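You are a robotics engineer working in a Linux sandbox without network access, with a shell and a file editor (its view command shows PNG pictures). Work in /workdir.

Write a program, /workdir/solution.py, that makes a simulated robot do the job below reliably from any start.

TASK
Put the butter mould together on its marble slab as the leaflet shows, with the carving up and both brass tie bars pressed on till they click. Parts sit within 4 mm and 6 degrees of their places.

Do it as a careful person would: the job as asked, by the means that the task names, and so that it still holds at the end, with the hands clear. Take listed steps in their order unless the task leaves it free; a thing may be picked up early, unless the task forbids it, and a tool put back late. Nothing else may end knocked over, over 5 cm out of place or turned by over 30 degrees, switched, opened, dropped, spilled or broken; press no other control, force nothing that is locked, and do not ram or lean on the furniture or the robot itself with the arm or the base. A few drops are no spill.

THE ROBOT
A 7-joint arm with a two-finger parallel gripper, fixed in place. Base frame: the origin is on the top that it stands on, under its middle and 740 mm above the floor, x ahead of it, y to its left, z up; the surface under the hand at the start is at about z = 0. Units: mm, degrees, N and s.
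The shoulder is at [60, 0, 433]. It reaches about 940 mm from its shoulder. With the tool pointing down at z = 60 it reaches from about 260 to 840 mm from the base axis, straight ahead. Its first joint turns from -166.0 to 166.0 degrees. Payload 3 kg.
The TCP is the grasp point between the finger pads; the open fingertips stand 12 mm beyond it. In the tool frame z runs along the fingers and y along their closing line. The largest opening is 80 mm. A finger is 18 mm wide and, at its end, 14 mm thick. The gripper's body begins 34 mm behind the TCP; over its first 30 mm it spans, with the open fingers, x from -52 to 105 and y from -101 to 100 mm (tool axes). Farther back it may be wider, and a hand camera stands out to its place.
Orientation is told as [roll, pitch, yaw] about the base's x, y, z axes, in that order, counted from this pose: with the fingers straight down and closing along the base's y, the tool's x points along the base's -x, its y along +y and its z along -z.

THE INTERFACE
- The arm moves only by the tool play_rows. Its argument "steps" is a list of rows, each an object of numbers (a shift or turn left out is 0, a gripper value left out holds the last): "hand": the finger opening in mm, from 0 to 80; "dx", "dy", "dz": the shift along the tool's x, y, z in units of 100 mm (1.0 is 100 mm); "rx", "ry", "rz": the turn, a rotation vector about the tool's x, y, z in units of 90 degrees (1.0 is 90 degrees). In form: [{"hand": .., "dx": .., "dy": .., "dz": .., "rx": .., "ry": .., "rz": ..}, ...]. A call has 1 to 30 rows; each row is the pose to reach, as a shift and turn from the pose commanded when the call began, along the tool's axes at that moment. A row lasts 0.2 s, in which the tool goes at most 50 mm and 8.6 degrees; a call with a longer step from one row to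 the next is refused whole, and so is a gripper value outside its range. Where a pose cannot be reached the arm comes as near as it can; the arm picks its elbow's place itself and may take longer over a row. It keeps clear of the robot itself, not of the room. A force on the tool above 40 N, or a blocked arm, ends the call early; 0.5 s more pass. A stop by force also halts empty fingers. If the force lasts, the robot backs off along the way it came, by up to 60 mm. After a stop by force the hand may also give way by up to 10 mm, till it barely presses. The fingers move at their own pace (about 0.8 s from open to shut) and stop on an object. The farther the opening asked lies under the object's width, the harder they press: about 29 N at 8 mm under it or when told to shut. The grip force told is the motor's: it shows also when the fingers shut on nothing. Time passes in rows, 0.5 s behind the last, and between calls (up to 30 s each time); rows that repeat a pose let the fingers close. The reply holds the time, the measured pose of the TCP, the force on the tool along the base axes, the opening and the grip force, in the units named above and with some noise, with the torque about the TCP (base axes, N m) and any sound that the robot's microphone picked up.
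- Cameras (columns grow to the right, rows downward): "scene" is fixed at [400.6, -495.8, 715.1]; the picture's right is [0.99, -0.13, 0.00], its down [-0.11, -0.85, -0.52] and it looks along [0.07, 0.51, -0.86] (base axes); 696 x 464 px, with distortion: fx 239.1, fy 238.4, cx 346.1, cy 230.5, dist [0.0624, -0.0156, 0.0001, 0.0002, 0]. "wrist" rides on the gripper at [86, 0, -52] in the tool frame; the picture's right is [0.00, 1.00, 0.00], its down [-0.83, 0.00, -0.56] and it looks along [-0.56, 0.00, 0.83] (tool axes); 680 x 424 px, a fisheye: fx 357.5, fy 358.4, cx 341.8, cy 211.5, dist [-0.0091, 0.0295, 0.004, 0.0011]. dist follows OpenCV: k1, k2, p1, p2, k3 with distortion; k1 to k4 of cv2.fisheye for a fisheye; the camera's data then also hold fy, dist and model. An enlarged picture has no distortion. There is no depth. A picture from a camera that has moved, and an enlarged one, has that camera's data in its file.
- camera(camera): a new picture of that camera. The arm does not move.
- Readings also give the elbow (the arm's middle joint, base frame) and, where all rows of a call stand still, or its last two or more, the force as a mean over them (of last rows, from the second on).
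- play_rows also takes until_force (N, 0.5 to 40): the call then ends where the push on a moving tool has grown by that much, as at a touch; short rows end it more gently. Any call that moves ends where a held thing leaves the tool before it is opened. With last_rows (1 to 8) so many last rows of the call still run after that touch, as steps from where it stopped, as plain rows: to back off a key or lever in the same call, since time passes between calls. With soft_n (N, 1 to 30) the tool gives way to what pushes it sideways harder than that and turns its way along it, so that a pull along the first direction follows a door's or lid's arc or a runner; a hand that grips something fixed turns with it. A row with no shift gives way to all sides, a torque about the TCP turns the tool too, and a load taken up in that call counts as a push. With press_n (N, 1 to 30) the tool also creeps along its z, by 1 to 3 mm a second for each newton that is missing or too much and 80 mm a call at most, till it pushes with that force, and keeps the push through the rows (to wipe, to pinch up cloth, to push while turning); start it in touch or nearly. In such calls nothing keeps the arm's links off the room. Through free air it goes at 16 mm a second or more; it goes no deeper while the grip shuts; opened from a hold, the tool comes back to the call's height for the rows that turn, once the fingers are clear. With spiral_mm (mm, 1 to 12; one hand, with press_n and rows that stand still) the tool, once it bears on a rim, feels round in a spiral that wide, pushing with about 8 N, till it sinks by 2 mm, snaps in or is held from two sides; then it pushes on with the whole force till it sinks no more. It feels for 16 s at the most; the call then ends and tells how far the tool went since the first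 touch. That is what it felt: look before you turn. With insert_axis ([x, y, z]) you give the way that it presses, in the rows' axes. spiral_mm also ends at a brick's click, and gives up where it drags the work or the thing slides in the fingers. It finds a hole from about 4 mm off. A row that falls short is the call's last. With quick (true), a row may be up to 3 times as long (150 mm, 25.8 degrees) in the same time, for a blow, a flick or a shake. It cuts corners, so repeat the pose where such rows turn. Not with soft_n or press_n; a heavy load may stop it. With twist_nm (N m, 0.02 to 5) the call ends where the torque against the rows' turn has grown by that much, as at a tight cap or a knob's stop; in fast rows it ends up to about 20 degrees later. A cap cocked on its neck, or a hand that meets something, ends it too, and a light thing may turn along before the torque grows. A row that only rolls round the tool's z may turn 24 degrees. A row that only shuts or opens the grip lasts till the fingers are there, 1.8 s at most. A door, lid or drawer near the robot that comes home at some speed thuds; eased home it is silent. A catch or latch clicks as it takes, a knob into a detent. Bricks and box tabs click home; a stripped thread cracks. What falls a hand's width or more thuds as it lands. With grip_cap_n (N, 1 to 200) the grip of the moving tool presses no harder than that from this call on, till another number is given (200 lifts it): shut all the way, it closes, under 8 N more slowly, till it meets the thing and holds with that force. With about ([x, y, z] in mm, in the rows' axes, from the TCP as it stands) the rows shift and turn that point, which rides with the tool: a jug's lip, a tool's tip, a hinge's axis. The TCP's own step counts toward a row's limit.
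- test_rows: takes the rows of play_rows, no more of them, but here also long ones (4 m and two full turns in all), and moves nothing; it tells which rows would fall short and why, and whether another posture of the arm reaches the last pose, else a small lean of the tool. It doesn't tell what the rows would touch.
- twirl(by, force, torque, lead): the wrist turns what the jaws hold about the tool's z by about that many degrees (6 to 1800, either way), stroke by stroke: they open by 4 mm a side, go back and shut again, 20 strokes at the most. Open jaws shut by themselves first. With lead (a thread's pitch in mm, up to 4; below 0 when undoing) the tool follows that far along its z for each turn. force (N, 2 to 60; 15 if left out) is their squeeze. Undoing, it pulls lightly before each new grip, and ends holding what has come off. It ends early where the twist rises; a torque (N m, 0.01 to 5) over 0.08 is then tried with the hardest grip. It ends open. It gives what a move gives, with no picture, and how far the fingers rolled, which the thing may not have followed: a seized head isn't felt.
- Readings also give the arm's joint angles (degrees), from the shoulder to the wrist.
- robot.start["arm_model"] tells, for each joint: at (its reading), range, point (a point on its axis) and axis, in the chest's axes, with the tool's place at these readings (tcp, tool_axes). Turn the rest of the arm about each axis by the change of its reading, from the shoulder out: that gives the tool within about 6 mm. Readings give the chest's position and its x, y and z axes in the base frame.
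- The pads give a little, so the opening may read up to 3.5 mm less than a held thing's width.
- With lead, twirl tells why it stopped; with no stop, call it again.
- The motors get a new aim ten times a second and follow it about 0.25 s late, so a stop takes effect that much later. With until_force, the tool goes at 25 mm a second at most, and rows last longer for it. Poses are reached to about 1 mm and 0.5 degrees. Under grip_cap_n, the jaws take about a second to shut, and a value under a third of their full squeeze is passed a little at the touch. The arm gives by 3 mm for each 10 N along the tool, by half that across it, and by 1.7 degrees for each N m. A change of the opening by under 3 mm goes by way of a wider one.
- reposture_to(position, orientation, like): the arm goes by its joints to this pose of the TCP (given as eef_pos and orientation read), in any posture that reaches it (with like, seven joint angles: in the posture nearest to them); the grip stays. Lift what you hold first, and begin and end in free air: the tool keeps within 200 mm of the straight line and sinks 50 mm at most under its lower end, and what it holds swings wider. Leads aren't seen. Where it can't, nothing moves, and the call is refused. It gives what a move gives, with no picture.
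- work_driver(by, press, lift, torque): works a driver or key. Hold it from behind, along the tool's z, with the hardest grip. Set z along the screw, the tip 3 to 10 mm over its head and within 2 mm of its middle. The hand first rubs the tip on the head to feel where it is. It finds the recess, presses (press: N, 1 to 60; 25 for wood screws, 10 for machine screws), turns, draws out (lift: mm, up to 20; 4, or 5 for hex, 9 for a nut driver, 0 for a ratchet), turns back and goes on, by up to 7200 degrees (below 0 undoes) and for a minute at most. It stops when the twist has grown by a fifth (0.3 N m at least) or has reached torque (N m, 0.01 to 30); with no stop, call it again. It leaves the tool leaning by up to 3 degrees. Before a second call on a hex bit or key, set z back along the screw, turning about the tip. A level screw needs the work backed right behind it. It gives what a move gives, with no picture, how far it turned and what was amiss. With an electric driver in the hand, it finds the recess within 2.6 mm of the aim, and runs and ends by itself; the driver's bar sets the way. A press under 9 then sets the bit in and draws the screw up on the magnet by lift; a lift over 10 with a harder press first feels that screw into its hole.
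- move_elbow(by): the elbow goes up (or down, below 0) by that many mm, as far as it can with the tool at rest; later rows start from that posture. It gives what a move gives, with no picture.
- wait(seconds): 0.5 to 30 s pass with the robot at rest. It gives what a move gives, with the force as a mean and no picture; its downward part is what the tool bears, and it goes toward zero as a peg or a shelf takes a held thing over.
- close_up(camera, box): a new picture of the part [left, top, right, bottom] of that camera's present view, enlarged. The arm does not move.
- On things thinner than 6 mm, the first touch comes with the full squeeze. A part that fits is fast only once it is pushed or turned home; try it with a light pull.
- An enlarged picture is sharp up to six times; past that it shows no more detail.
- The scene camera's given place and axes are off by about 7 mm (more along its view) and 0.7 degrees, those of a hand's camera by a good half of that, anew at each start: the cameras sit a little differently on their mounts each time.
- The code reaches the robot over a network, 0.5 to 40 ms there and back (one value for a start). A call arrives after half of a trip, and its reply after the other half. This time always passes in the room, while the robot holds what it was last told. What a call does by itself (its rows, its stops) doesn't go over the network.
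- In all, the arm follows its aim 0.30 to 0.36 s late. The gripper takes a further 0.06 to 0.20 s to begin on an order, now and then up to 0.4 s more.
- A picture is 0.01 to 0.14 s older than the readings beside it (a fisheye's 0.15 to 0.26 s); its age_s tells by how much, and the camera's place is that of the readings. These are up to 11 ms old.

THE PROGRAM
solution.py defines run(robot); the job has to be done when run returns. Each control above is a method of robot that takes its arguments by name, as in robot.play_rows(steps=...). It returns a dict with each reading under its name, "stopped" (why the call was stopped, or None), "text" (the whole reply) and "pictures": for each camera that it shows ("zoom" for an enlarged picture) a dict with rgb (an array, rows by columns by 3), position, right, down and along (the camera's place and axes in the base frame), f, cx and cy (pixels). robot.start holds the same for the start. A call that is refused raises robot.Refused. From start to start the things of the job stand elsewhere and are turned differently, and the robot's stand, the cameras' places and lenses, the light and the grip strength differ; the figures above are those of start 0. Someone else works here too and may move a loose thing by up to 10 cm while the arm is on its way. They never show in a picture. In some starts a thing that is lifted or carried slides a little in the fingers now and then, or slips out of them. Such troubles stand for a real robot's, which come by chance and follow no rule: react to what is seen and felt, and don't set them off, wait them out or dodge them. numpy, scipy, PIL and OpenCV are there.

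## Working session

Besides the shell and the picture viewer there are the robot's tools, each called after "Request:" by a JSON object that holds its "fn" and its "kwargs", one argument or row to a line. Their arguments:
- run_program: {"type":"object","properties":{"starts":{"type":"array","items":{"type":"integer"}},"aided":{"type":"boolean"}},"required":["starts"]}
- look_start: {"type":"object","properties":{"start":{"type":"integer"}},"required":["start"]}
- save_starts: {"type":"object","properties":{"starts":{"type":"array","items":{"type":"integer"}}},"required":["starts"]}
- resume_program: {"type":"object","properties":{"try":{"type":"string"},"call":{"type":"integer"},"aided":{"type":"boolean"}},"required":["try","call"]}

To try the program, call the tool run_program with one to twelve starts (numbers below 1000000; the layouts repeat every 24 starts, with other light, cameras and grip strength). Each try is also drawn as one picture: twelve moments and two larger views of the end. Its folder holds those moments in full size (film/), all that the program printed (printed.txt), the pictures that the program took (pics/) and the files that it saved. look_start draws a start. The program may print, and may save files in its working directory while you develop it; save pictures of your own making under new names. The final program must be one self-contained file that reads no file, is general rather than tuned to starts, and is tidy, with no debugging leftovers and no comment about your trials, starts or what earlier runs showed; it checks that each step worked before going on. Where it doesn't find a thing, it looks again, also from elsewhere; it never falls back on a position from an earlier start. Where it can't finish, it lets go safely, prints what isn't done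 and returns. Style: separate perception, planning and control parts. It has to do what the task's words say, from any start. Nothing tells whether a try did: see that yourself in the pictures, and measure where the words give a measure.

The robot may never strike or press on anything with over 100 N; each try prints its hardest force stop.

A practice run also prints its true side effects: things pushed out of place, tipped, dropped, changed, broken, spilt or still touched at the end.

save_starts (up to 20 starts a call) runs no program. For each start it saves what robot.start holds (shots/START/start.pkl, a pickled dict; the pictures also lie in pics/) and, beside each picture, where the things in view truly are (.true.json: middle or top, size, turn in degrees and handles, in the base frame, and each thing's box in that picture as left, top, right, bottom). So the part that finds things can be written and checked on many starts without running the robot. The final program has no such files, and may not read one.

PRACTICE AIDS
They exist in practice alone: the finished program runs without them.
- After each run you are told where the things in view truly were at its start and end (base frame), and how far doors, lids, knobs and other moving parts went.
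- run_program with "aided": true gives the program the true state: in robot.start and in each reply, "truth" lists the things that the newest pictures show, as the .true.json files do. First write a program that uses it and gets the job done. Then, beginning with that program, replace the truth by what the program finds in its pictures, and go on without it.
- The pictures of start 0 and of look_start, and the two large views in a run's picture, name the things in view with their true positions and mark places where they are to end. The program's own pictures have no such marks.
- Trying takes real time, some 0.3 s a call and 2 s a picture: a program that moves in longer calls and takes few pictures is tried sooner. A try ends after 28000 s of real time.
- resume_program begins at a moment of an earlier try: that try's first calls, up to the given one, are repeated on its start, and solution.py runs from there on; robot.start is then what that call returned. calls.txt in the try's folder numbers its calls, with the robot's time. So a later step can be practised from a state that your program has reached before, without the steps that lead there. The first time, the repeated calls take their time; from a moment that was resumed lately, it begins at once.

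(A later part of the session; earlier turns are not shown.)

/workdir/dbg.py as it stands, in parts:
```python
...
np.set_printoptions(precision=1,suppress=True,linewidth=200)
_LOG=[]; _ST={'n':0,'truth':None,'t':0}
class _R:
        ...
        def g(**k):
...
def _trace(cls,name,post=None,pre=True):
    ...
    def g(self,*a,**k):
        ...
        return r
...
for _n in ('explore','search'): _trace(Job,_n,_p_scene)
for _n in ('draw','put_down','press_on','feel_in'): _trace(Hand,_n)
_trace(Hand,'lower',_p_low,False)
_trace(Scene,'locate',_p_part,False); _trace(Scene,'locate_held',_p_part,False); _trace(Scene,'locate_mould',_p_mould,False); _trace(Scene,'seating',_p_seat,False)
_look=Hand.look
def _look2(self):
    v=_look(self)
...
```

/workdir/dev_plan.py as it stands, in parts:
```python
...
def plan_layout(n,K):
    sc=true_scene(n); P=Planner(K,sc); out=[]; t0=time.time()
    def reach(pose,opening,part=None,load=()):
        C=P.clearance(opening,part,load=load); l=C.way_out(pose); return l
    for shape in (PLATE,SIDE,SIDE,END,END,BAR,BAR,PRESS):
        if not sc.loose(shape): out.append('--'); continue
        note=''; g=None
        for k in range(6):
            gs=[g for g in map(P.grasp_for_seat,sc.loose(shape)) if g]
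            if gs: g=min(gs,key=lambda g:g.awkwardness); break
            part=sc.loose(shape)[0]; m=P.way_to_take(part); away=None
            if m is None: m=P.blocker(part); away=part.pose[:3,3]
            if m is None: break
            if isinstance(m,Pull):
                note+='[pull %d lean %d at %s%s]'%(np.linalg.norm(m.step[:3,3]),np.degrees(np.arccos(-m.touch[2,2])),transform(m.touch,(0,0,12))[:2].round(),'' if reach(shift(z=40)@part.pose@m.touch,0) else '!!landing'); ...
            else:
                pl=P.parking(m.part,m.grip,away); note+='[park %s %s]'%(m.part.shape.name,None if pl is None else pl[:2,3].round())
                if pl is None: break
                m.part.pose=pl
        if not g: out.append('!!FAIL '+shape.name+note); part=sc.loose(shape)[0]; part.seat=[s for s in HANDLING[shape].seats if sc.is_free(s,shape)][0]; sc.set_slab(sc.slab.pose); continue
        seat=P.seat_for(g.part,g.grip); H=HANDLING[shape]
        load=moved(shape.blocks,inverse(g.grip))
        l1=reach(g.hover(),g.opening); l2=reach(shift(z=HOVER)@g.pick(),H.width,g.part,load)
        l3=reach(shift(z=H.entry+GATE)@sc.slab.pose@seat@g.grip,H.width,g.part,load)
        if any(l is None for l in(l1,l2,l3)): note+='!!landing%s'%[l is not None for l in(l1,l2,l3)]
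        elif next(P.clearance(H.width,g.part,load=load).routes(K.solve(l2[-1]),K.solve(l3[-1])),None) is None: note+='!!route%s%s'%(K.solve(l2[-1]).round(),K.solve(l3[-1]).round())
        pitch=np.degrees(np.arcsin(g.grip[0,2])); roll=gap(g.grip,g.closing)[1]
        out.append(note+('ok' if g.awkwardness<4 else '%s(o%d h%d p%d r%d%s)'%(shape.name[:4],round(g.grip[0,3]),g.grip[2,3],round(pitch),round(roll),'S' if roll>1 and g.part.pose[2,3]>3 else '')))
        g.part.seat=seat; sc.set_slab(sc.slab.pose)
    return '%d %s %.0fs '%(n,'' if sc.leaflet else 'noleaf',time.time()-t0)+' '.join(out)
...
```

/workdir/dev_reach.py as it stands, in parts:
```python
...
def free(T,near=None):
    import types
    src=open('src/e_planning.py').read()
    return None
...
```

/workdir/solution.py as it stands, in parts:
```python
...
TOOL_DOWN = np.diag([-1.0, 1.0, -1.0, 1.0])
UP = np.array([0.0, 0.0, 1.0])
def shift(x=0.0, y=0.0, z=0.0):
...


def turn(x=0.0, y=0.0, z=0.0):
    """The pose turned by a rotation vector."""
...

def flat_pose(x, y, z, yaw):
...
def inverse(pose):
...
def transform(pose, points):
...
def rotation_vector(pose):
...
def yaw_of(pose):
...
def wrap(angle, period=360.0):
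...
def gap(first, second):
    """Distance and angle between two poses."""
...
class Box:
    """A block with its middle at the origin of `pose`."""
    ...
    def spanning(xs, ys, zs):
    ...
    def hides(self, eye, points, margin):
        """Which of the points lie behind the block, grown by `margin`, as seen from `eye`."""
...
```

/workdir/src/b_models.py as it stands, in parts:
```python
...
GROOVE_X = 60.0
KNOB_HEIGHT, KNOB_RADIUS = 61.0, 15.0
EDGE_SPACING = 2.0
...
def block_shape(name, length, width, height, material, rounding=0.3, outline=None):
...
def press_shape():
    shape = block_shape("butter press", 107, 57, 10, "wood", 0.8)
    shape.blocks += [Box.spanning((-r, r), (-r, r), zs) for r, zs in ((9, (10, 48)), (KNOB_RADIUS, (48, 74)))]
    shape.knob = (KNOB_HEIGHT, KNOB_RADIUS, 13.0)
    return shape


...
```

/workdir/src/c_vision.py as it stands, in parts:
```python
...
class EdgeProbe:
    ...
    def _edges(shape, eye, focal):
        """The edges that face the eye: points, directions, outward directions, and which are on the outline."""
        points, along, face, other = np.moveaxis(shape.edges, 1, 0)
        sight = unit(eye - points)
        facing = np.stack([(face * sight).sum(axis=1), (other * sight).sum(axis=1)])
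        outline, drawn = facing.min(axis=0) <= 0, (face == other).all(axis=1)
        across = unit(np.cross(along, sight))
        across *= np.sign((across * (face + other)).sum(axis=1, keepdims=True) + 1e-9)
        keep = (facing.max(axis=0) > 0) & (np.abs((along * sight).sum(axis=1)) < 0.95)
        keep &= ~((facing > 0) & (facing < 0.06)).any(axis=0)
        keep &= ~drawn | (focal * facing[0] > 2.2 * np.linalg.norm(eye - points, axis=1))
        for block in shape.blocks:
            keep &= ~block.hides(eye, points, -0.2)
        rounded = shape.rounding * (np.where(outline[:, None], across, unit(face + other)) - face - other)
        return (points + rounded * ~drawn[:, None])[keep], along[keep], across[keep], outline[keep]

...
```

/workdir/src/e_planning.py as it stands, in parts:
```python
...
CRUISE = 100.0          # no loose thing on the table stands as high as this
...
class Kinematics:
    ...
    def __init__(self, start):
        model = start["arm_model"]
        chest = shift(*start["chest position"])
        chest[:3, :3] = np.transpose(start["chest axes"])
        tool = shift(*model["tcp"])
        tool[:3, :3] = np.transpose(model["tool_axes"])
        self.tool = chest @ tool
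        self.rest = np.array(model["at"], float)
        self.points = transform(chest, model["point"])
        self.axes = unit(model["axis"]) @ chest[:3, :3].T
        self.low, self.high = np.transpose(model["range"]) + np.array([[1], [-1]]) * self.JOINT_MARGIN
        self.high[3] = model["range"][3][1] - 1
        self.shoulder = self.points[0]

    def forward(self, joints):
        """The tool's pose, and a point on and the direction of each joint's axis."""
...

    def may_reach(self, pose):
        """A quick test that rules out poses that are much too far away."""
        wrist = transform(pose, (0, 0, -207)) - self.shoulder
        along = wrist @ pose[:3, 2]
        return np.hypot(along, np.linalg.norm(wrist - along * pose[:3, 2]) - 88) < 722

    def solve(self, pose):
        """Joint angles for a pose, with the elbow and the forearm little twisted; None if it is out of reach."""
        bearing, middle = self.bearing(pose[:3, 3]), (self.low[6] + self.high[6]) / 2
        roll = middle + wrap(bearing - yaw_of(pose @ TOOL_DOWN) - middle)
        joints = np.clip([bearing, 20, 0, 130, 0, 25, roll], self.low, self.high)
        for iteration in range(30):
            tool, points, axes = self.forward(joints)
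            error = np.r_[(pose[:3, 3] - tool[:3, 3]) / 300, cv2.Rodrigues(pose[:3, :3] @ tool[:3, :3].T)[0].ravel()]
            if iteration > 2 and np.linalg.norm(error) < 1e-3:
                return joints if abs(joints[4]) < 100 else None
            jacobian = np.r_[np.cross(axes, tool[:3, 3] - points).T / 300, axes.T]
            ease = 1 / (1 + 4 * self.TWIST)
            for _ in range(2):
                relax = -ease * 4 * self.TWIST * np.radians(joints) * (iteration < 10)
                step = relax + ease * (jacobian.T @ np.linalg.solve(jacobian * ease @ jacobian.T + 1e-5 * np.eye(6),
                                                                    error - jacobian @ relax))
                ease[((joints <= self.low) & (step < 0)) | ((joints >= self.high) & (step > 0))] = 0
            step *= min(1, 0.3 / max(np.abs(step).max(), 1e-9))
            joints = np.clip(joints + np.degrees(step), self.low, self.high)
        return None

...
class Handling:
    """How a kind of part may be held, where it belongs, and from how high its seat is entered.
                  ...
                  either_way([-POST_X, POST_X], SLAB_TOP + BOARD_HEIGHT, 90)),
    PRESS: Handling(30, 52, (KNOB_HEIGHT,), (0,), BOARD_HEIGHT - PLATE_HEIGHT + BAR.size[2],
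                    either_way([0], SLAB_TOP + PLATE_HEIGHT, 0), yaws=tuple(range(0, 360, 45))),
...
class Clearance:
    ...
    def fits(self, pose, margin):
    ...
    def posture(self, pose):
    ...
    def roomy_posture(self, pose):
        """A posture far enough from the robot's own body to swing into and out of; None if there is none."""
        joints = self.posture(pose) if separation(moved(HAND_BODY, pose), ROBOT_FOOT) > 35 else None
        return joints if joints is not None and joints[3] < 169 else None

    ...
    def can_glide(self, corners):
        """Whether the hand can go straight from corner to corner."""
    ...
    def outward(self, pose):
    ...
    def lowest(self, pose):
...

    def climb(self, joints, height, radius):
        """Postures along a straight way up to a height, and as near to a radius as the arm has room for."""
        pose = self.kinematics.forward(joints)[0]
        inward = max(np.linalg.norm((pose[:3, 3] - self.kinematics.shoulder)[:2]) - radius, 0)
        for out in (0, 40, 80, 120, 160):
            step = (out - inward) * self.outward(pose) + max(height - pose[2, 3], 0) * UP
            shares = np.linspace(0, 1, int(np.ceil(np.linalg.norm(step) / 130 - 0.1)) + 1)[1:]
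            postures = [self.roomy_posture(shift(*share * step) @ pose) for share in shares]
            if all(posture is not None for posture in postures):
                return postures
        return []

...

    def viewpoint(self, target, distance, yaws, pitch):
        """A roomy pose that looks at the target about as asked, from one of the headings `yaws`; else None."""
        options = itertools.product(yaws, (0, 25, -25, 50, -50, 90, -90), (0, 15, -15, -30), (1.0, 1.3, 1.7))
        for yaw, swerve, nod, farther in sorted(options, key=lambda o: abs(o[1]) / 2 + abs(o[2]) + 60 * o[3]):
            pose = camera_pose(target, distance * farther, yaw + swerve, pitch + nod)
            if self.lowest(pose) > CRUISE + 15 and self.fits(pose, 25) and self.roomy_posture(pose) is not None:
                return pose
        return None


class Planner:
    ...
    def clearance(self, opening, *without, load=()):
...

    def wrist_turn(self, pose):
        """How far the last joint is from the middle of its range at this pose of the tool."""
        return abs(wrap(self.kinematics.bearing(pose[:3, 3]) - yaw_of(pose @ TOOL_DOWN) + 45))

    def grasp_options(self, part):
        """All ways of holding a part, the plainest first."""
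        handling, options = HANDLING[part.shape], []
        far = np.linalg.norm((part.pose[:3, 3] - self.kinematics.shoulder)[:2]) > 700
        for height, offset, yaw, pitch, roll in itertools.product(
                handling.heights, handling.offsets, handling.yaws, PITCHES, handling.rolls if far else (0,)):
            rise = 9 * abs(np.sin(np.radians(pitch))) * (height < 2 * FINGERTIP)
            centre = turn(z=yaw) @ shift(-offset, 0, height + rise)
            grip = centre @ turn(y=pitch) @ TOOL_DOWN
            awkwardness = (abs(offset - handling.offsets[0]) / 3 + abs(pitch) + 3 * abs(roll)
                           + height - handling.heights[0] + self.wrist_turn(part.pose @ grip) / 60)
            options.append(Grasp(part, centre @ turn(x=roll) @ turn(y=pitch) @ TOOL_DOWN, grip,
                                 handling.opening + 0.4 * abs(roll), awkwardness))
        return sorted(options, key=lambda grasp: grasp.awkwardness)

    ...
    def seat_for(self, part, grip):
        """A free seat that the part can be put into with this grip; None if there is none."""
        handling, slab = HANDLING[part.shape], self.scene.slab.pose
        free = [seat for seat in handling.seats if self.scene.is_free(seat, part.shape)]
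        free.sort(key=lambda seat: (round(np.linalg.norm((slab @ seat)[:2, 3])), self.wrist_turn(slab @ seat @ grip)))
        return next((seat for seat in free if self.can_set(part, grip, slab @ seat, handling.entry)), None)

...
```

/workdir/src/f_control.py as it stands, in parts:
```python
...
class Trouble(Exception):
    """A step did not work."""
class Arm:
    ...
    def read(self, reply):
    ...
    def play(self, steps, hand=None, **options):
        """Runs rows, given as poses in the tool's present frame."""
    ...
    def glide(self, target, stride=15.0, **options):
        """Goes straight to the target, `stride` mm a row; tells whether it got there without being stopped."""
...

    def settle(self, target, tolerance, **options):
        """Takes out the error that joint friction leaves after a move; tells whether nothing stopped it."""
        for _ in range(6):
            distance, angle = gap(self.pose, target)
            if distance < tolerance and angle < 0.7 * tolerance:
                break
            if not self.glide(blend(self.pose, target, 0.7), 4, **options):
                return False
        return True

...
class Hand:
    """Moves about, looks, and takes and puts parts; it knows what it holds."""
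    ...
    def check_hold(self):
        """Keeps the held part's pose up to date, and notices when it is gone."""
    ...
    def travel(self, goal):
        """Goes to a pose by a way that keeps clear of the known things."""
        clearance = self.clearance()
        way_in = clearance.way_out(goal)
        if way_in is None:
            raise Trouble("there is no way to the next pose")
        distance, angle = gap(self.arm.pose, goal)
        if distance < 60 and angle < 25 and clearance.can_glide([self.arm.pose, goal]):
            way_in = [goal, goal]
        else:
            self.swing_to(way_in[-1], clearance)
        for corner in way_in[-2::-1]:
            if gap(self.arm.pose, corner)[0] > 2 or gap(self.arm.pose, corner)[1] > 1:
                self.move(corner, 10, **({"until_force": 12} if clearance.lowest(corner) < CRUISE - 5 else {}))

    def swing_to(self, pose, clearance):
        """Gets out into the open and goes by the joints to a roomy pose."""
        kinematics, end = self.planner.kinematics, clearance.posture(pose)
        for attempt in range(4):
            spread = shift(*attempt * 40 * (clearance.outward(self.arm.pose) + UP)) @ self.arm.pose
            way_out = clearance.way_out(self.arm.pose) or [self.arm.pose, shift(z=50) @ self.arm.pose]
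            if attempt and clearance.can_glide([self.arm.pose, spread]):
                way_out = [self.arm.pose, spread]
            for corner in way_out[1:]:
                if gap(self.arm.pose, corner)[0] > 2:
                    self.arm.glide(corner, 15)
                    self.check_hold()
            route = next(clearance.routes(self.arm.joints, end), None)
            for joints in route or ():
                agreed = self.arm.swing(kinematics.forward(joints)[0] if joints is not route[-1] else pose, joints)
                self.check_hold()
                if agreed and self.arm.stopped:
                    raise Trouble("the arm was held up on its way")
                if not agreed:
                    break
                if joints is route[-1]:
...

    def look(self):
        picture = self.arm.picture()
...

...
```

View /workdir/v/looks.png

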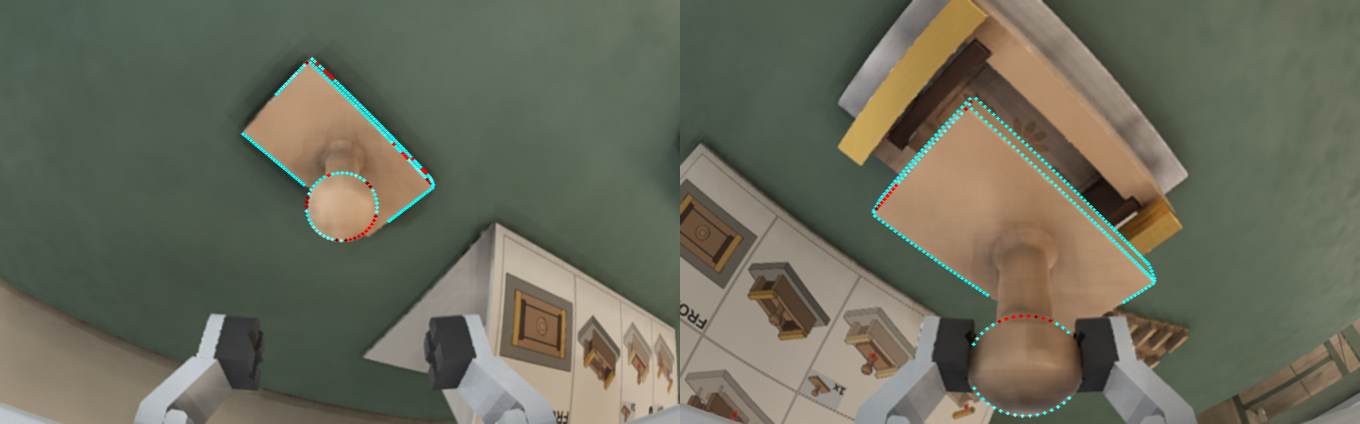

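```bash
cd /workdir; python - <<'EOF'
s=open('src/b_models.py').read()
s=s.replace("KNOB_HEIGHT, KNOB_RADIUS = 61.0, 15.0","KNOB_HEIGHT, KNOB_RADIUS = 62.0, 16.8")
s=s.replace('block_shape("butter press", 107, 57, 10, "wood", 0.8)','block_shape("butter press", 108, 57.4, 11.8, "wood", 0.8)')
s=s.replace('''    shape.blocks += [Box.spanning((-r, r), (-r, r), zs) for r, zs in ((9, (10, 48)), (KNOB_RADIUS, (48, 74)))]
''','''    shape.blocks += [Box.spanning((-r, r), (-r, r), zs) for r, zs in ((9, (10, 50)), (15, (50, 74)))]
''')
open('src/b_models.py','w').write(s)
s=open('src/c_vision.py').read()
s=s.replace('''        for block in shape.blocks:
            keep &= ~block.hides(eye, points, -0.2)
''','''        for block in shape.blocks:
            keep &= ~block.hides(eye, points, -0.2)
''')
open('src/c_vision.py','w').write(s)

s=open('src/e_planning.py').read()
s=s.replace("PRESS: Handling(30, 52,","PRESS: Handling(32, 54,")
old=s[s.index('    def may_reach(self'):s.index('    def solve(self')]
new='''    def polar(self, pose):
        """Bearing, radius and height of the tool, its twist against the bearing, and its lean."""
        bearing = self.bearing(pose[:3, 3])
        local = turn(z=-bearing) @ shift(*-self.shoulder[:2]) @ pose @ TOOL_DOWN
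        twist = np.degrees(np.arctan2(local[1, 0] - local[0, 1], local[0, 0] + local[1, 1]))
        twist = self.middle_twist + wrap(twist - self.middle_twist)
        return np.r_[bearing, local[0, 3], local[2, 3], twist, rotation_vector(turn(z=-twist) @ local)[:2]]

    def cartesian(self, polar):
        bearing, radius, height, twist, *lean = polar
        return shift(*self.shoulder[:2]) @ turn(z=bearing) @ flat_pose(radius, 0, height, twist) @ turn(*lean) @ TOOL_DOWN

    def arc(self, first, second):
        """Poses, one row apart, from one polar place to another."""
        change = np.abs(second - first)
        way = np.linalg.norm([np.radians(change[0]) * max(first[1], second[1]), change[1], change[2]])
        swing = np.linalg.norm([second[0] - first[0] + second[3] - first[3], change[4], change[5]])
        count = int(np.ceil(max(way / 30, swing / 7, change[3] / 12, change[0] / 5) - 0.02))
        return [self.cartesian(polar) for polar in np.linspace(first, second, count + 1)[1:]]

    def wrist_turn(self, pose):
        """How far the last joint is from the middle of its range at this pose of the tool."""
        return abs(wrap(yaw_of(pose @ TOOL_DOWN) - self.bearing(pose[:3, 3]) - self.middle_twist))

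    def may_reach(self, pose):
        """A quick test that rules out poses that are much too far away, or twisted too far."""
        wrist = transform(pose, (0, 0, -207)) - self.shoulder
        along = wrist @ pose[:3, 2]
        return np.hypot(along, np.linalg.norm(wrist - along * pose[:3, 2]) - 88) < 722 and self.wrist_turn(pose) < 160

'''
s=s.replace(old,new)
s=s.replace('''        self.shoulder = self.points[0]
''','''        self.shoulder = self.points[0]
        self.middle_twist = -(self.low[6] + self.high[6]) / 2
''')
s=s.replace('''        bearing, middle = self.bearing(pose[:3, 3]), (self.low[6] + self.high[6]) / 2
        roll = middle + wrap(bearing - yaw_of(pose @ TOOL_DOWN) - middle)
        joints = np.clip([bearing, 20, 0, 130, 0, 25, roll], self.low, self.high)
''','''        polar = self.polar(pose)
        joints = np.clip([polar[0], 20, 0, 130, 0, 25, -polar[3]], self.low, self.high)
''')
old=s[s.index('    def wrist_turn(self, pose):\n        """How far the last joint is from the middle of its range at this pose of the tool."""\n        return abs(wrap(self.kinematics'):s.index('    def grasp_options')]
s=s.replace(old,'')
s=s.replace("self.wrist_turn(part.pose","self.kinematics.wrist_turn(part.pose").replace("self.wrist_turn(slab","self.kinematics.wrist_turn(slab")
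old=s[s.index('    def climb(self'):s.index('    def viewpoint')]
new='''    def route(self, start, end):
        """The poses, one row apart, of the lowest clear way round the shoulder between two roomy poses; else None."""
        first, last = self.kinematics.polar(start), self.kinematics.polar(end)
        for height, radius in itertools.product((0, 150, 200, 260, 340, 420, 500), (None, 440, 340, 540)):
            corners = [first, first.copy(), last.copy(), last]
            for corner in corners[1:3]:
                corner[1:3] = radius or corner[1], max(corner[2], height)
            poses = [pose for leg in zip(corners, corners[1:]) for pose in self.kinematics.arc(*leg)]
            if (all(self.is_airy(pose, start, end) for pose in poses[:-1])
                    and all(self.posture(pose) is not None for pose in poses[:-1])):
                return poses
        return None

    def is_airy(self, pose, start, end):
        """Whether a pose of a route has room to spare; less will do near the route's ends."""
        travelled = min(np.linalg.norm((pose - other)[:3, 3]) for other in (start, end))
        floor = min(CRUISE - 5, self.lowest(start) + 0.5 * travelled - 5)
        return self.lowest(pose) > floor and self.fits(pose, min(15.0, 0.15 * travelled - 2))

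'''
s=s.replace(old,new)
s=s.replace('''"""A posture far enough from the robot's own body to swing into and out of; None if there is none."""''','''"""A posture that leaves room to the robot's own body; None if there is none."""''')
open('src/e_planning.py','w').write(s)

s=open('src/f_control.py').read()
old=s[s.index('    def swing_to(self, pose, clearance):'):s.index('    def look(self):')]
new='''    def cruise(self, pose, clearance):
        """Gets out into the open and goes to a roomy pose."""
        for attempt in range(4):
            way_out = clearance.way_out(self.arm.pose) or [self.arm.pose, shift(z=50) @ self.arm.pose]
            for corner in way_out[1:]:
                if gap(self.arm.pose, corner)[0] > 2:
                    self.arm.glide(corner, 15)
                    self.check_hold()
            if attempt:
                self.untangle(clearance)
            route = clearance.route(self.arm.pose, pose)
            if route is not None:
                arrived = self.arm.follow(route)
                self.check_hold()
                if arrived:
                    return
                if self.arm.stopped:
                    raise Trouble("the arm was held up on its way")
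        raise Trouble("the arm finds no way")

    def untangle(self, clearance):
        """Goes up into free air and takes a plain posture there."""
        for up, out in itertools.product((150, 80), (0, 80, -80, 160)):
            pose = shift(*up * UP + out * clearance.outward(self.arm.pose)) @ self.arm.pose
            joints = clearance.roomy_posture(pose)
            if joints is not None and clearance.fits(pose, 40) and clearance.can_glide([self.arm.pose, pose]):
                self.arm.glide(pose, 25)
                self.check_hold()
                self.arm.swing(pose, joints)
                self.check_hold()
                return

'''
s=s.replace(old,new).replace("self.swing_to(way_in[-1], clearance)","self.cruise(way_in[-1], clearance)")
s=s.replace('''    def settle(self, target, tolerance, **options):''','''    def follow(self, poses):
        """Goes through poses that are one row apart; tells whether it got to the end."""
        for leg in np.array_split(poses, -(-len(poses) // 24)) if poses else ():
            self.play([inverse(self.pose) @ pose for pose in leg])
            distance, angle = gap(self.pose, leg[-1])
            if self.stopped or distance > 6 or angle > 1.4:
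                return False
        return True

    def settle(self, target, tolerance, **options):''')
open('src/f_control.py','w').write(s)

s=open('dev_plan.py').read()
import re
i=s.index("        elif next(P.clearance(H.width"); j=s.index('\n',i)
s=s[:i]+"        elif P.clearance(H.width,g.part,load=load).route(l2[-1],l3[-1]) is None: note+='!!route'"+s[j:]
open('dev_plan.py','w').write(s)

s=open('dbg.py').read()
s=s.replace("_LOG=[];","import builtins\n_F=open('log.txt','w')\ndef print(*a,**k):\n    builtins.print(*a,file=_F,flush=True)\n    if not str(a[0]).startswith((' ','#')): builtins.print(*a)\n_LOG=[];")
s=s.replace("for _n in ('draw',","for _n in ('untangle','draw',")
s=s.replace("_look=Hand.look\n","""def _p_cruise(self,a,r,b):
    if b is not None:
        q=self.planner.kinematics.solve(self.arm.pose)
        if q is None or np.abs(q-self.arm.joints).max()>25: print('     posture',self.arm.joints.round(),None if q is None else q.round())
_trace(Hand,'cruise',_p_cruise,False)
_look=Hand.look
""")
open('dbg.py','w').write(s)
EOF
export OMP_NUM_THREADS=1 OPENBLAS_NUM_THREADS=1; time python dev_plan.py | grep '!!'; cat src/*.py dbg.py > solution.py; python -c "import solution"
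```

```text
real	2m1.098s
user	3m49.499s
sys	0m1.658s
```

Request:
{"fn": "run_program", "kwargs": {
  "starts": [19,0,1,2],
  "aided": true
}}

```text
start 19: the program ran to its end; ended at 285 s after 73 calls; force stops 0; side effects: none; picture: runs/017_start19/film.png
truly, at the start (base frame, mm): marble slab middle [419.0, 53.0, 43.0], turned -128.0 degrees; carved plate middle [205.0, -8.0, 8.0], turned -124.0 degrees; grooved side board middle [287.0, 186.0, 26.0], turned -121.0 degrees; dark end board middle [563.0, 308.0, 32.0], turned -159.0 degrees; grooved side board middle [608.0, 326.0, 32.0], turned 111.0 degrees; dark end board middle [522.0, 292.0, 32.0], turned -159.0 degrees; butter press middle [318.0, -144.0, 37.0], turned -109.0 degrees; brass tie bar middle [154.0, -364.0, 8.0], turned 70.0 degrees; brass tie bar middle [48.0, -205.0, 8.0], turned -51.0 degrees; butter mould leaflet middle [593.0, -193.0, 133.0], turned -131.0 degrees
truly, at the end (base frame, mm): marble slab middle [419.0, 53.0, 43.0], turned -128.0 degrees; carved plate middle [205.0, -8.0, 8.0], turned -124.0 degrees; grooved side board middle [287.0, 186.0, 26.0], turned -121.0 degrees; dark end board middle [563.0, 308.0, 32.0], turned -159.0 degrees; grooved side board middle [608.0, 326.0, 32.0], turned 111.0 degrees; dark end board middle [522.0, 292.0, 32.0], turned -159.0 degrees; butter press middle [318.0, -144.0, 37.0], turned -109.0 degrees; brass tie bar middle [154.0, -364.0, 8.0], turned 70.0 degrees; brass tie bar middle [48.0, -205.0, 8.0], turned -51.0 degrees; butter mould leaflet middle [593.0, -193.0, 133.0], turned -131.0 degrees; board stand middle [589.0, 318.0, 9.0], turned -159.0 degrees
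carved plate: there is no way to the next pose
carved plate: there is no way to the next pose
carved plate: there is no way to the next pose
carved plate: there is no way to the next pose
carved plate: there is no way to the next pose
carved plate: there is no way to the next pose
carved plate: there is no way to the next pose
carved plate: there is no way to the next pose
carved plate: there is no way to the next pose
carved plate: there is no way to the next pose
carved plate: there is no way to the next pose
carved plate: there is no way to the next pose
carved plate: there is no way to the next pose
carved plate: there is no way to the next pose
carved plate: there is no way to the next pose
carved plate: there is no way to the next pose
Not done: the carved plate and what follows it
END calls 73 t 284.6 cpu 181

start 0: the program ran to its end; ended at 722 s after 443 calls; force stops 0; side effects: none; picture: runs/017_start0/film.png
truly, at the start (base frame, mm): marble slab middle [324.0, 112.0, 43.0], turned 135.0 degrees; carved plate middle [229.0, -33.0, 8.0], turned -141.0 degrees; grooved side board middle [574.0, 355.0, 32.0], turned 138.0 degrees; dark end board middle [507.0, 280.0, 32.0], turned -132.0 degrees; grooved side board middle [539.0, 316.0, 32.0], turned 138.0 degrees; dark end board middle [478.0, 247.0, 32.0], turned -132.0 degrees; butter press middle [386.0, -247.0, 37.0], turned 66.0 degrees; brass tie bar middle [180.0, -217.0, 8.0], turned -162.0 degrees; brass tie bar middle [108.0, -327.0, 8.0], turned 56.0 degrees; board stand middle [526.0, 301.0, 9.0], turned -132.0 degrees
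truly, at the end (base frame, mm): marble slab middle [323.0, 112.0, 43.0], turned 135.0 degrees; carved plate middle [323.0, 112.0, 32.0], turned -45.0 degrees; grooved side board middle [295.0, 84.0, 50.0], turned -45.0 degrees; dark end board middle [280.0, 154.0, 50.0], turned 135.0 degrees; grooved side board middle [351.0, 140.0, 50.0], turned 135.0 degrees; dark end board middle [365.0, 69.0, 50.0], turned 135.0 degrees; butter press middle [322.0, 111.0, 77.0], turned 135.0 degrees; brass tie bar middle [376.0, 59.0, 84.0], turned 135.0 degrees; brass tie bar middle [270.0, 165.0, 84.0], turned 135.0 degrees; board stand middle [528.0, 302.0, 9.0], turned -132.0 degrees; butter mould leaflet middle [627.0, -67.0, 133.0], turned -127.0 degrees
butter press: the fingers missed the butter press
butter press: the butter press is no longer at its place
END calls 443 t 722.3 cpu 66

start 1: the program ran to its end; ended at 769 s after 423 calls; force stops 0; side effects: none; picture: runs/017_start1/film.png
truly, at the start (base frame, mm): marble slab middle [249.0, 252.0, 43.0], turned -145.0 degrees; carved plate middle [216.0, 39.0, 8.0], turned -68.0 degrees; grooved side board middle [223.0, 685.0, 26.0], turned 0.0 degrees; dark end board middle [266.0, 463.0, 32.0], turned -87.0 degrees; grooved side board middle [464.0, 646.0, 26.0], turned 64.0 degrees; dark end board middle [268.0, 419.0, 32.0], turned -87.0 degrees; butter press middle [321.0, 38.0, 37.0], turned -100.0 degrees; brass tie bar middle [491.0, -26.0, 8.0], turned -62.0 degrees; brass tie bar middle [368.0, -87.0, 8.0], turned -145.0 degrees; board stand middle [265.0, 491.0, 9.0], turned -87.0 degrees; butter mould leaflet middle [537.0, 278.0, 133.0], turned -99.0 degrees
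truly, at the end (base frame, mm): marble slab middle [249.0, 252.0, 43.0], turned -145.0 degrees; carved plate middle [250.0, 252.0, 32.0], turned 35.0 degrees; grooved side board middle [227.0, 283.0, 50.0], turned -145.0 degrees; dark end board middle [298.0, 287.0, 50.0], turned -145.0 degrees; grooved side board middle [272.0, 220.0, 50.0], turned 35.0 degrees; dark end board middle [200.0, 216.0, 50.0], turned -145.0 degrees; butter press middle [250.0, 252.0, 77.0], turned 36.0 degrees; brass tie bar middle [310.0, 296.0, 84.0], turned 35.0 degrees; brass tie bar middle [188.0, 209.0, 84.0], turned 36.0 degrees; board stand middle [265.0, 492.0, 9.0], turned -87.0 degrees; butter mould leaflet middle [559.0, 269.0, 133.0], turned -94.0 degrees
carved plate: the hand was held up on its way
carved plate: the hand was held up on its way
carved plate: the hand was held up on its way
END calls 423 t 768.5 cpu 113

start 2: the program ran to its end; ended at 1019 s after 657 calls; force stops 0; side effects: none; picture: runs/017_start2/film.png
truly, at the start (base frame, mm): marble slab middle [242.0, 528.0, 43.0], turned -177.0 degrees; carved plate middle [135.0, 333.0, 8.0], turned -76.0 degrees; grooved side board middle [175.0, 815.0, 32.0], turned -178.0 degrees; dark end board middle [178.0, 715.0, 32.0], turned -88.0 degrees; grooved side board middle [177.0, 763.0, 32.0], turned -178.0 degrees; dark end board middle [180.0, 671.0, 32.0], turned -88.0 degrees; butter press middle [365.0, 210.0, 37.0], turned 167.0 degrees; brass tie bar middle [359.0, 339.0, 8.0], turned -108.0 degrees; brass tie bar middle [297.0, 103.0, 8.0], turned 119.0 degrees; butter mould leaflet middle [534.0, 486.0, 133.0], turned -87.0 degrees
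truly, at the end (base frame, mm): marble slab middle [242.0, 528.0, 43.0], turned -177.0 degrees; carved plate middle [242.0, 528.0, 32.0], turned 3.0 degrees; grooved side board middle [244.0, 489.0, 50.0], turned 3.0 degrees; dark end board middle [176.0, 727.0, 32.0], turned -89.0 degrees; grooved side board middle [179.0, 759.0, 27.0], turned -179.0 degrees; dark end board middle [178.0, 687.0, 32.0], turned -89.0 degrees; butter press middle [365.0, 210.0, 37.0], turned 167.0 degrees; brass tie bar middle [359.0, 339.0, 8.0], turned -108.0 degrees; brass tie bar middle [297.0, 103.0, 8.0], turned 119.0 degrees; butter mould leaflet middle [534.0, 486.0, 133.0], turned -87.0 degrees; board stand middle [176.0, 756.0, 9.0], turned -89.0 degrees
side board: the side board slipped out of the fingers
side board: the hand was held up on its way
side board: the hand was held up on its way
side board: the hand was held up on its way
side board: the hand was held up on its way
side board: no side board was found
side board: no side board was found
side board: the side board is no longer at its place
side board: no side board was found
side board: no side board was found
side board: no side board was found
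side board: no side board was found
side board: the side board is no longer at its place
side board: no side board was found
side board: no side board was found
side board: no side board was found
side board: no side board was found
side board: the side board is no longer at its place
side board: no side board was found
Not done: the side board and what follows it
END calls 657 t 1019.0 cpu 101
```

```bash
cd /workdir && wc -l src/*.py dbg.py dev.py && cat src/a_geometry.py src/b_models.py
```

```text
  137 src/a_geometry.py
  139 src/b_models.py
  306 src/c_vision.py
  345 src/d_scene.py
  385 src/e_planning.py
  275 src/f_control.py
  229 src/g_job.py
   92 dbg.py
   77 dev.py
 1985 total
"""Assembles the butter mould on its marble slab, in the order of the leaflet.

The file has five parts: geometry and part models, perception, planning, control, and the job itself.
Lengths are in mm, angles in degrees, forces in N.  A pose is a 4x4 matrix in the base frame.
"""
import copy
import itertools
from dataclasses import dataclass, field, replace

import cv2
import numpy as np
from scipy import fft, ndimage
from scipy.spatial.transform import Rotation

# ======================================================================================
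# Geometry
# ======================================================================================

TOOL_DOWN = np.diag([-1.0, 1.0, -1.0, 1.0])
UP = np.array([0.0, 0.0, 1.0])


def shift(x=0.0, y=0.0, z=0.0):
    pose = np.eye(4)
    pose[:3, 3] = x, y, z
    return pose


def turn(x=0.0, y=0.0, z=0.0):
    """The pose turned by a rotation vector."""
    pose = np.eye(4)
    pose[:3, :3] = cv2.Rodrigues(np.radians([x, y, z]))[0]
    return pose


def flat_pose(x, y, z, yaw):
    return shift(x, y, z) @ turn(z=yaw)


def nudge(twist):
    """The pose for three shifts and a rotation vector."""
    return shift(*twist[:3]) @ turn(*twist[3:])


def inverse(pose):
    back = np.eye(4)
    back[:3, :3] = pose[:3, :3].T
    back[:3, 3] = -pose[:3, :3].T @ pose[:3, 3]
    return back


def transform(pose, points):
    return np.asarray(points, float) @ pose[:3, :3].T + pose[:3, 3]


def rotation_vector(pose):
    return Rotation.from_matrix(pose[:3, :3]).as_rotvec(degrees=True)


def yaw_of(pose):
    return np.degrees(np.arctan2(pose[1, 0], pose[0, 0]))


def wrap(angle, period=360.0):
    return (angle + period / 2) % period - period / 2


def gap(first, second):
    """Distance and angle between two poses."""
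    step = inverse(first) @ second
    return np.linalg.norm(step[:3, 3]), np.linalg.norm(rotation_vector(step))


def blend(first, second, share):
    step = inverse(first) @ second
    return first @ shift(*(share * step[:3, 3])) @ turn(*(share * rotation_vector(step)))


def unit(vectors):
    vectors = np.asarray(vectors, float)
    return vectors / np.maximum(np.linalg.norm(vectors, axis=-1, keepdims=True), 1e-9)


@dataclass
class Box:
    """A block with its middle at the origin of `pose`."""
    pose: np.ndarray
    half: np.ndarray

    @staticmethod
    def spanning(xs, ys, zs):
        low, high = np.array([sorted(xs), sorted(ys), sorted(zs)], float).T
        return Box(shift(*(low + high) / 2), (high - low) / 2)

    def moved(self, pose):
        return Box(pose @ self.pose, self.half)

    def corners(self):
        return transform(self.pose, np.array(list(itertools.product((-1, 1), repeat=3))) * self.half)

    def distance(self, points):
        """Signed distance of the points from the surface."""
        beyond = np.abs(transform(inverse(self.pose), points)) - self.half
        return np.linalg.norm(np.maximum(beyond, 0), axis=-1) + np.minimum(beyond.max(axis=-1), 0)

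    def hides(self, eye, points, margin):
        """Which of the points lie behind the block, grown by `margin`, as seen from `eye`."""
        back = inverse(self.pose)
        origin = transform(back, eye)
        ray = transform(back, points) - origin
        ray[np.abs(ray) < 1e-9] = 1e-9
        first, second = (-self.half - margin - origin) / ray, (self.half + margin - origin) / ray
        enter = np.maximum.reduce(np.moveaxis(np.minimum(first, second), -1, 0).copy())
        leave = np.minimum.reduce(np.moveaxis(np.maximum(first, second), -1, 0).copy())
        return (enter < leave) & (enter < 1) & (leave > 0)


def moved(blocks, pose):
    return [block.moved(pose) for block in blocks]


def separation(first, second):
    """A lower bound on the distance between two lists of blocks; negative where they overlap."""
    if not first or not second:
        return np.inf
    poses = [np.array([block.pose for block in blocks]) for blocks in (first, second)]
    halves = [np.array([block.half for block in blocks]) for blocks in (first, second)]
    own, other = np.broadcast_arrays(poses[0][:, None, :3, :3].swapaxes(-1, -2),
                                     poses[1][None, :, :3, :3].swapaxes(-1, -2))
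    crossed = np.cross(own[:, :, :, None], other[:, :, None]).reshape(len(first), len(second), 9, 3)
    axes = np.concatenate([own, other, crossed], axis=2)
    length = np.linalg.norm(axes, axis=-1)
    offset = poses[1][None, :, None, :3, 3] - poses[0][:, None, None, :3, 3]
    apart = np.abs((axes * offset).sum(axis=-1))
    apart -= (np.abs(axes @ own.swapaxes(-1, -2)) * halves[0][:, None, None]).sum(axis=-1)
    apart -= (np.abs(axes @ other.swapaxes(-1, -2)) * halves[1][None, :, None]).sum(axis=-1)
    return np.where(length > 1e-3, apart / np.maximum(length, 1e-3), -np.inf).max(axis=-1).min()


# ======================================================================================
# Models.  A part's frame has its origin in the middle of its underside, x along its length.
# ======================================================================================

SLAB_TOP = 24.0
PLATE_HEIGHT = 16.0
BOARD_HEIGHT = 52.0
STAND_FLOOR = 6.0
POST_X, POST_Y, POST_TOP = 75.0, 39.0, 85.0
GROOVE_X = 60.0
KNOB_HEIGHT, KNOB_RADIUS = 62.0, 16.8
EDGE_SPACING = 2.0


@dataclass(eq=False)
class Shape:
    """A thing's size, colour and solid blocks, and the lines that pictures are matched against.

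    Each entry of `edges` is a point, the edge's direction and the normals of its two faces.
    Each entry of `rods` is a point on the axis of an upright round rod, and the rod's radius.
    """
    name: str
    size: tuple
    material: str
    blocks: list
    rounding: float = 0.3
    edges: np.ndarray = field(default_factory=lambda: np.zeros((0, 4, 3)))
    rods: np.ndarray = field(default_factory=lambda: np.zeros((0, 4)))
    knob: tuple = None                              # the height, radius and half height of an ellipsoid on the z axis
    members: list = field(default_factory=list)     # other shapes that are fixed to it, each with its pose

    def add_edge(self, start, end, face, other_face):
        start, end = np.array(start, float), np.array(end, float)
        count = max(1, int(np.linalg.norm(end - start) / EDGE_SPACING))
        points = start + np.outer((np.arange(count) + 0.5) / count, end - start)
        self.edges = np.r_[self.edges, [[point, unit(end - start), face, other_face] for point in points]]

    def add_prism(self, outline, low, high):
        """The edges of an upright prism over a counter-clockwise outline."""
        corners = np.array([(x, y, 0.0) for x, y in outline])
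        normals = np.cross(unit(np.roll(corners, -1, axis=0) - corners), UP)
        for i, corner in enumerate(corners):
            following = corners[(i + 1) % len(corners)]
            inset = unit(following - corner) * 0.5
            self.add_edge(corner + inset + high * UP, following - inset + high * UP, UP, normals[i])
            self.add_edge(corner + inset + low * UP, following - inset + low * UP, -UP, normals[i])
            if np.cross(normals[i - 1], normals[i])[2] > 0:
                self.add_edge(corner + (low + 1) * UP, corner + (high - 1) * UP, normals[i - 1], normals[i])

    def add_drawing(self, outline, height):
        """Lines on a level face."""
        corners = np.array([(x, y, height) for x, y in outline], float)
        for corner, following in zip(corners, np.roll(corners, -1, axis=0)):
            self.add_edge(corner, following, UP, UP)

    def add_rod(self, x, y, radius, low, high):
        self.rods = np.r_[self.rods, [(x, y, z, radius) for z in np.arange(low, high, EDGE_SPACING)]]


def rectangle(length, width):
    return [(x * length / 2, y * width / 2) for x, y in ((-1, -1), (1, -1), (1, 1), (-1, 1))]


def block_shape(name, length, width, height, material, rounding=0.3, outline=None):
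    block = Box.spanning((-length / 2, length / 2), (-width / 2, width / 2), (0, height))
    shape = Shape(name, (length, width, height), material, [block], rounding)
    shape.add_prism(outline or rectangle(length, width), 0, height)
    return shape


def slab_shape():
    shape = block_shape("marble slab", 220, 140, SLAB_TOP, "marble", 1.5)
    for x, y in rectangle(2 * POST_X, 2 * POST_Y):
        shape.blocks.append(Box.spanning((x - 3, x + 3), (y - 3, y + 3), (SLAB_TOP, POST_TOP)))
        shape.add_rod(x, y, 3.0, POST_TOP - 40, POST_TOP - 4)
    return shape


def plate_shape():
    """A carved line runs round the top."""
    shape = block_shape("carved plate", 108, 58, PLATE_HEIGHT, "wood")
    shape.add_drawing(rectangle(99.8, 49.4), PLATE_HEIGHT)
    shape.add_drawing(rectangle(97.0, 46.6), PLATE_HEIGHT)
    return shape


def side_board_shape():
    """The grooves are in the +y face; the holes for the posts are countersunk."""
    inner, outer = GROOVE_X - 5.8, GROOVE_X + 5.8
    half = [(85, -9), (85, 9), (outer, 9), (outer, 4), (inner, 4), (inner, 9)]
    shape = block_shape("side board", 170, 18, BOARD_HEIGHT, "wood", outline=half + [(-x, y) for x, y in half[::-1]])
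    lands = ((-85, -outer), (-inner, inner), (outer, 85))
    shape.blocks = [Box.spanning(xs, ys, (0, BOARD_HEIGHT))
                    for xs, ys in [((-85, 85), (-9, 4))] + [(land, (-9, 9)) for land in lands]]
    angles = np.radians(np.arange(0, 360, 30))
    for x in (-POST_X, POST_X):
        shape.add_drawing(zip(x + 4.9 * np.cos(angles), 4.9 * np.sin(angles)), BOARD_HEIGHT)
    return shape


def press_shape():
    shape = block_shape("butter press", 108, 57.4, 11.8, "wood", 0.8)
    shape.blocks += [Box.spanning((-r, r), (-r, r), zs) for r, zs in ((9, (10, 50)), (15, (50, 74)))]
    shape.knob = (KNOB_HEIGHT, KNOB_RADIUS, 13.0)
    return shape


SLAB = slab_shape()
PLATE = plate_shape()
SIDE = side_board_shape()
END = block_shape("end board", 68, 10, BOARD_HEIGHT, "dark wood")
BAR = block_shape("tie bar", 96, 16, 16, "brass")
PRESS = press_shape()
STAND = block_shape("board stand", 190, 90, 18, "any wood")

# The leaflet's frame has its origin in the middle of its foot line; it leans back toward +y, where the wall is.
LEAFLET = Shape("leaflet", (420, 190, 265), "paper",
                [Box.spanning((-210, 210), (0, 100), (0, 306)).moved(turn(x=-30)),
                 Box.spanning((-210, 210), (130, 200), (0, 265)),
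                 Box.spanning((-1500, 1500), (212, 600), (0, 360))])

# The hand is given in the tool frame, the robot's foot in the base frame.
FINGERTIP = 12.0
WIDEST = 80.0
CAMERA = shift(86, 0, -52) @ turn(y=-34.1) @ turn(z=90)
HAND_BODY = [Box.spanning((-24, 24), (-101, 101), (-60, -34)), Box.spanning((-32, 32), (-101, 101), (-100, -60)),
             Box.spanning((-52, -30), (-18, 18), (-102, -56)), Box.spanning((72, 106), (-14, 14), (-80, -42)),
             Box.spanning((30, 90), (-10, 10), (-102, -66)), Box.spanning((-46, 46), (-104, 104), (-150, -100))]
ROBOT_FOOT = [Box.spanning((-215, 146), (-130, 215), (75, 100)), Box.spanning((-100, 100), (-100, 100), (0, 75)),
              Box.spanning((-100, 148), (-95, 95), (100, 400))]
TABLE = Box.spanning((-2000, 2000), (-2000, 2000), (-100, 0))


def finger_blocks(opening):
    layers = ((14, FINGERTIP, -12), (20, -12, -22), (26, -22, -34))
    return [Box.spanning((-9, 9), (side * opening / 2, side * (opening / 2 + thickness)), (low, high))
            for side in (-1, 1) for thickness, low, high in layers]
```

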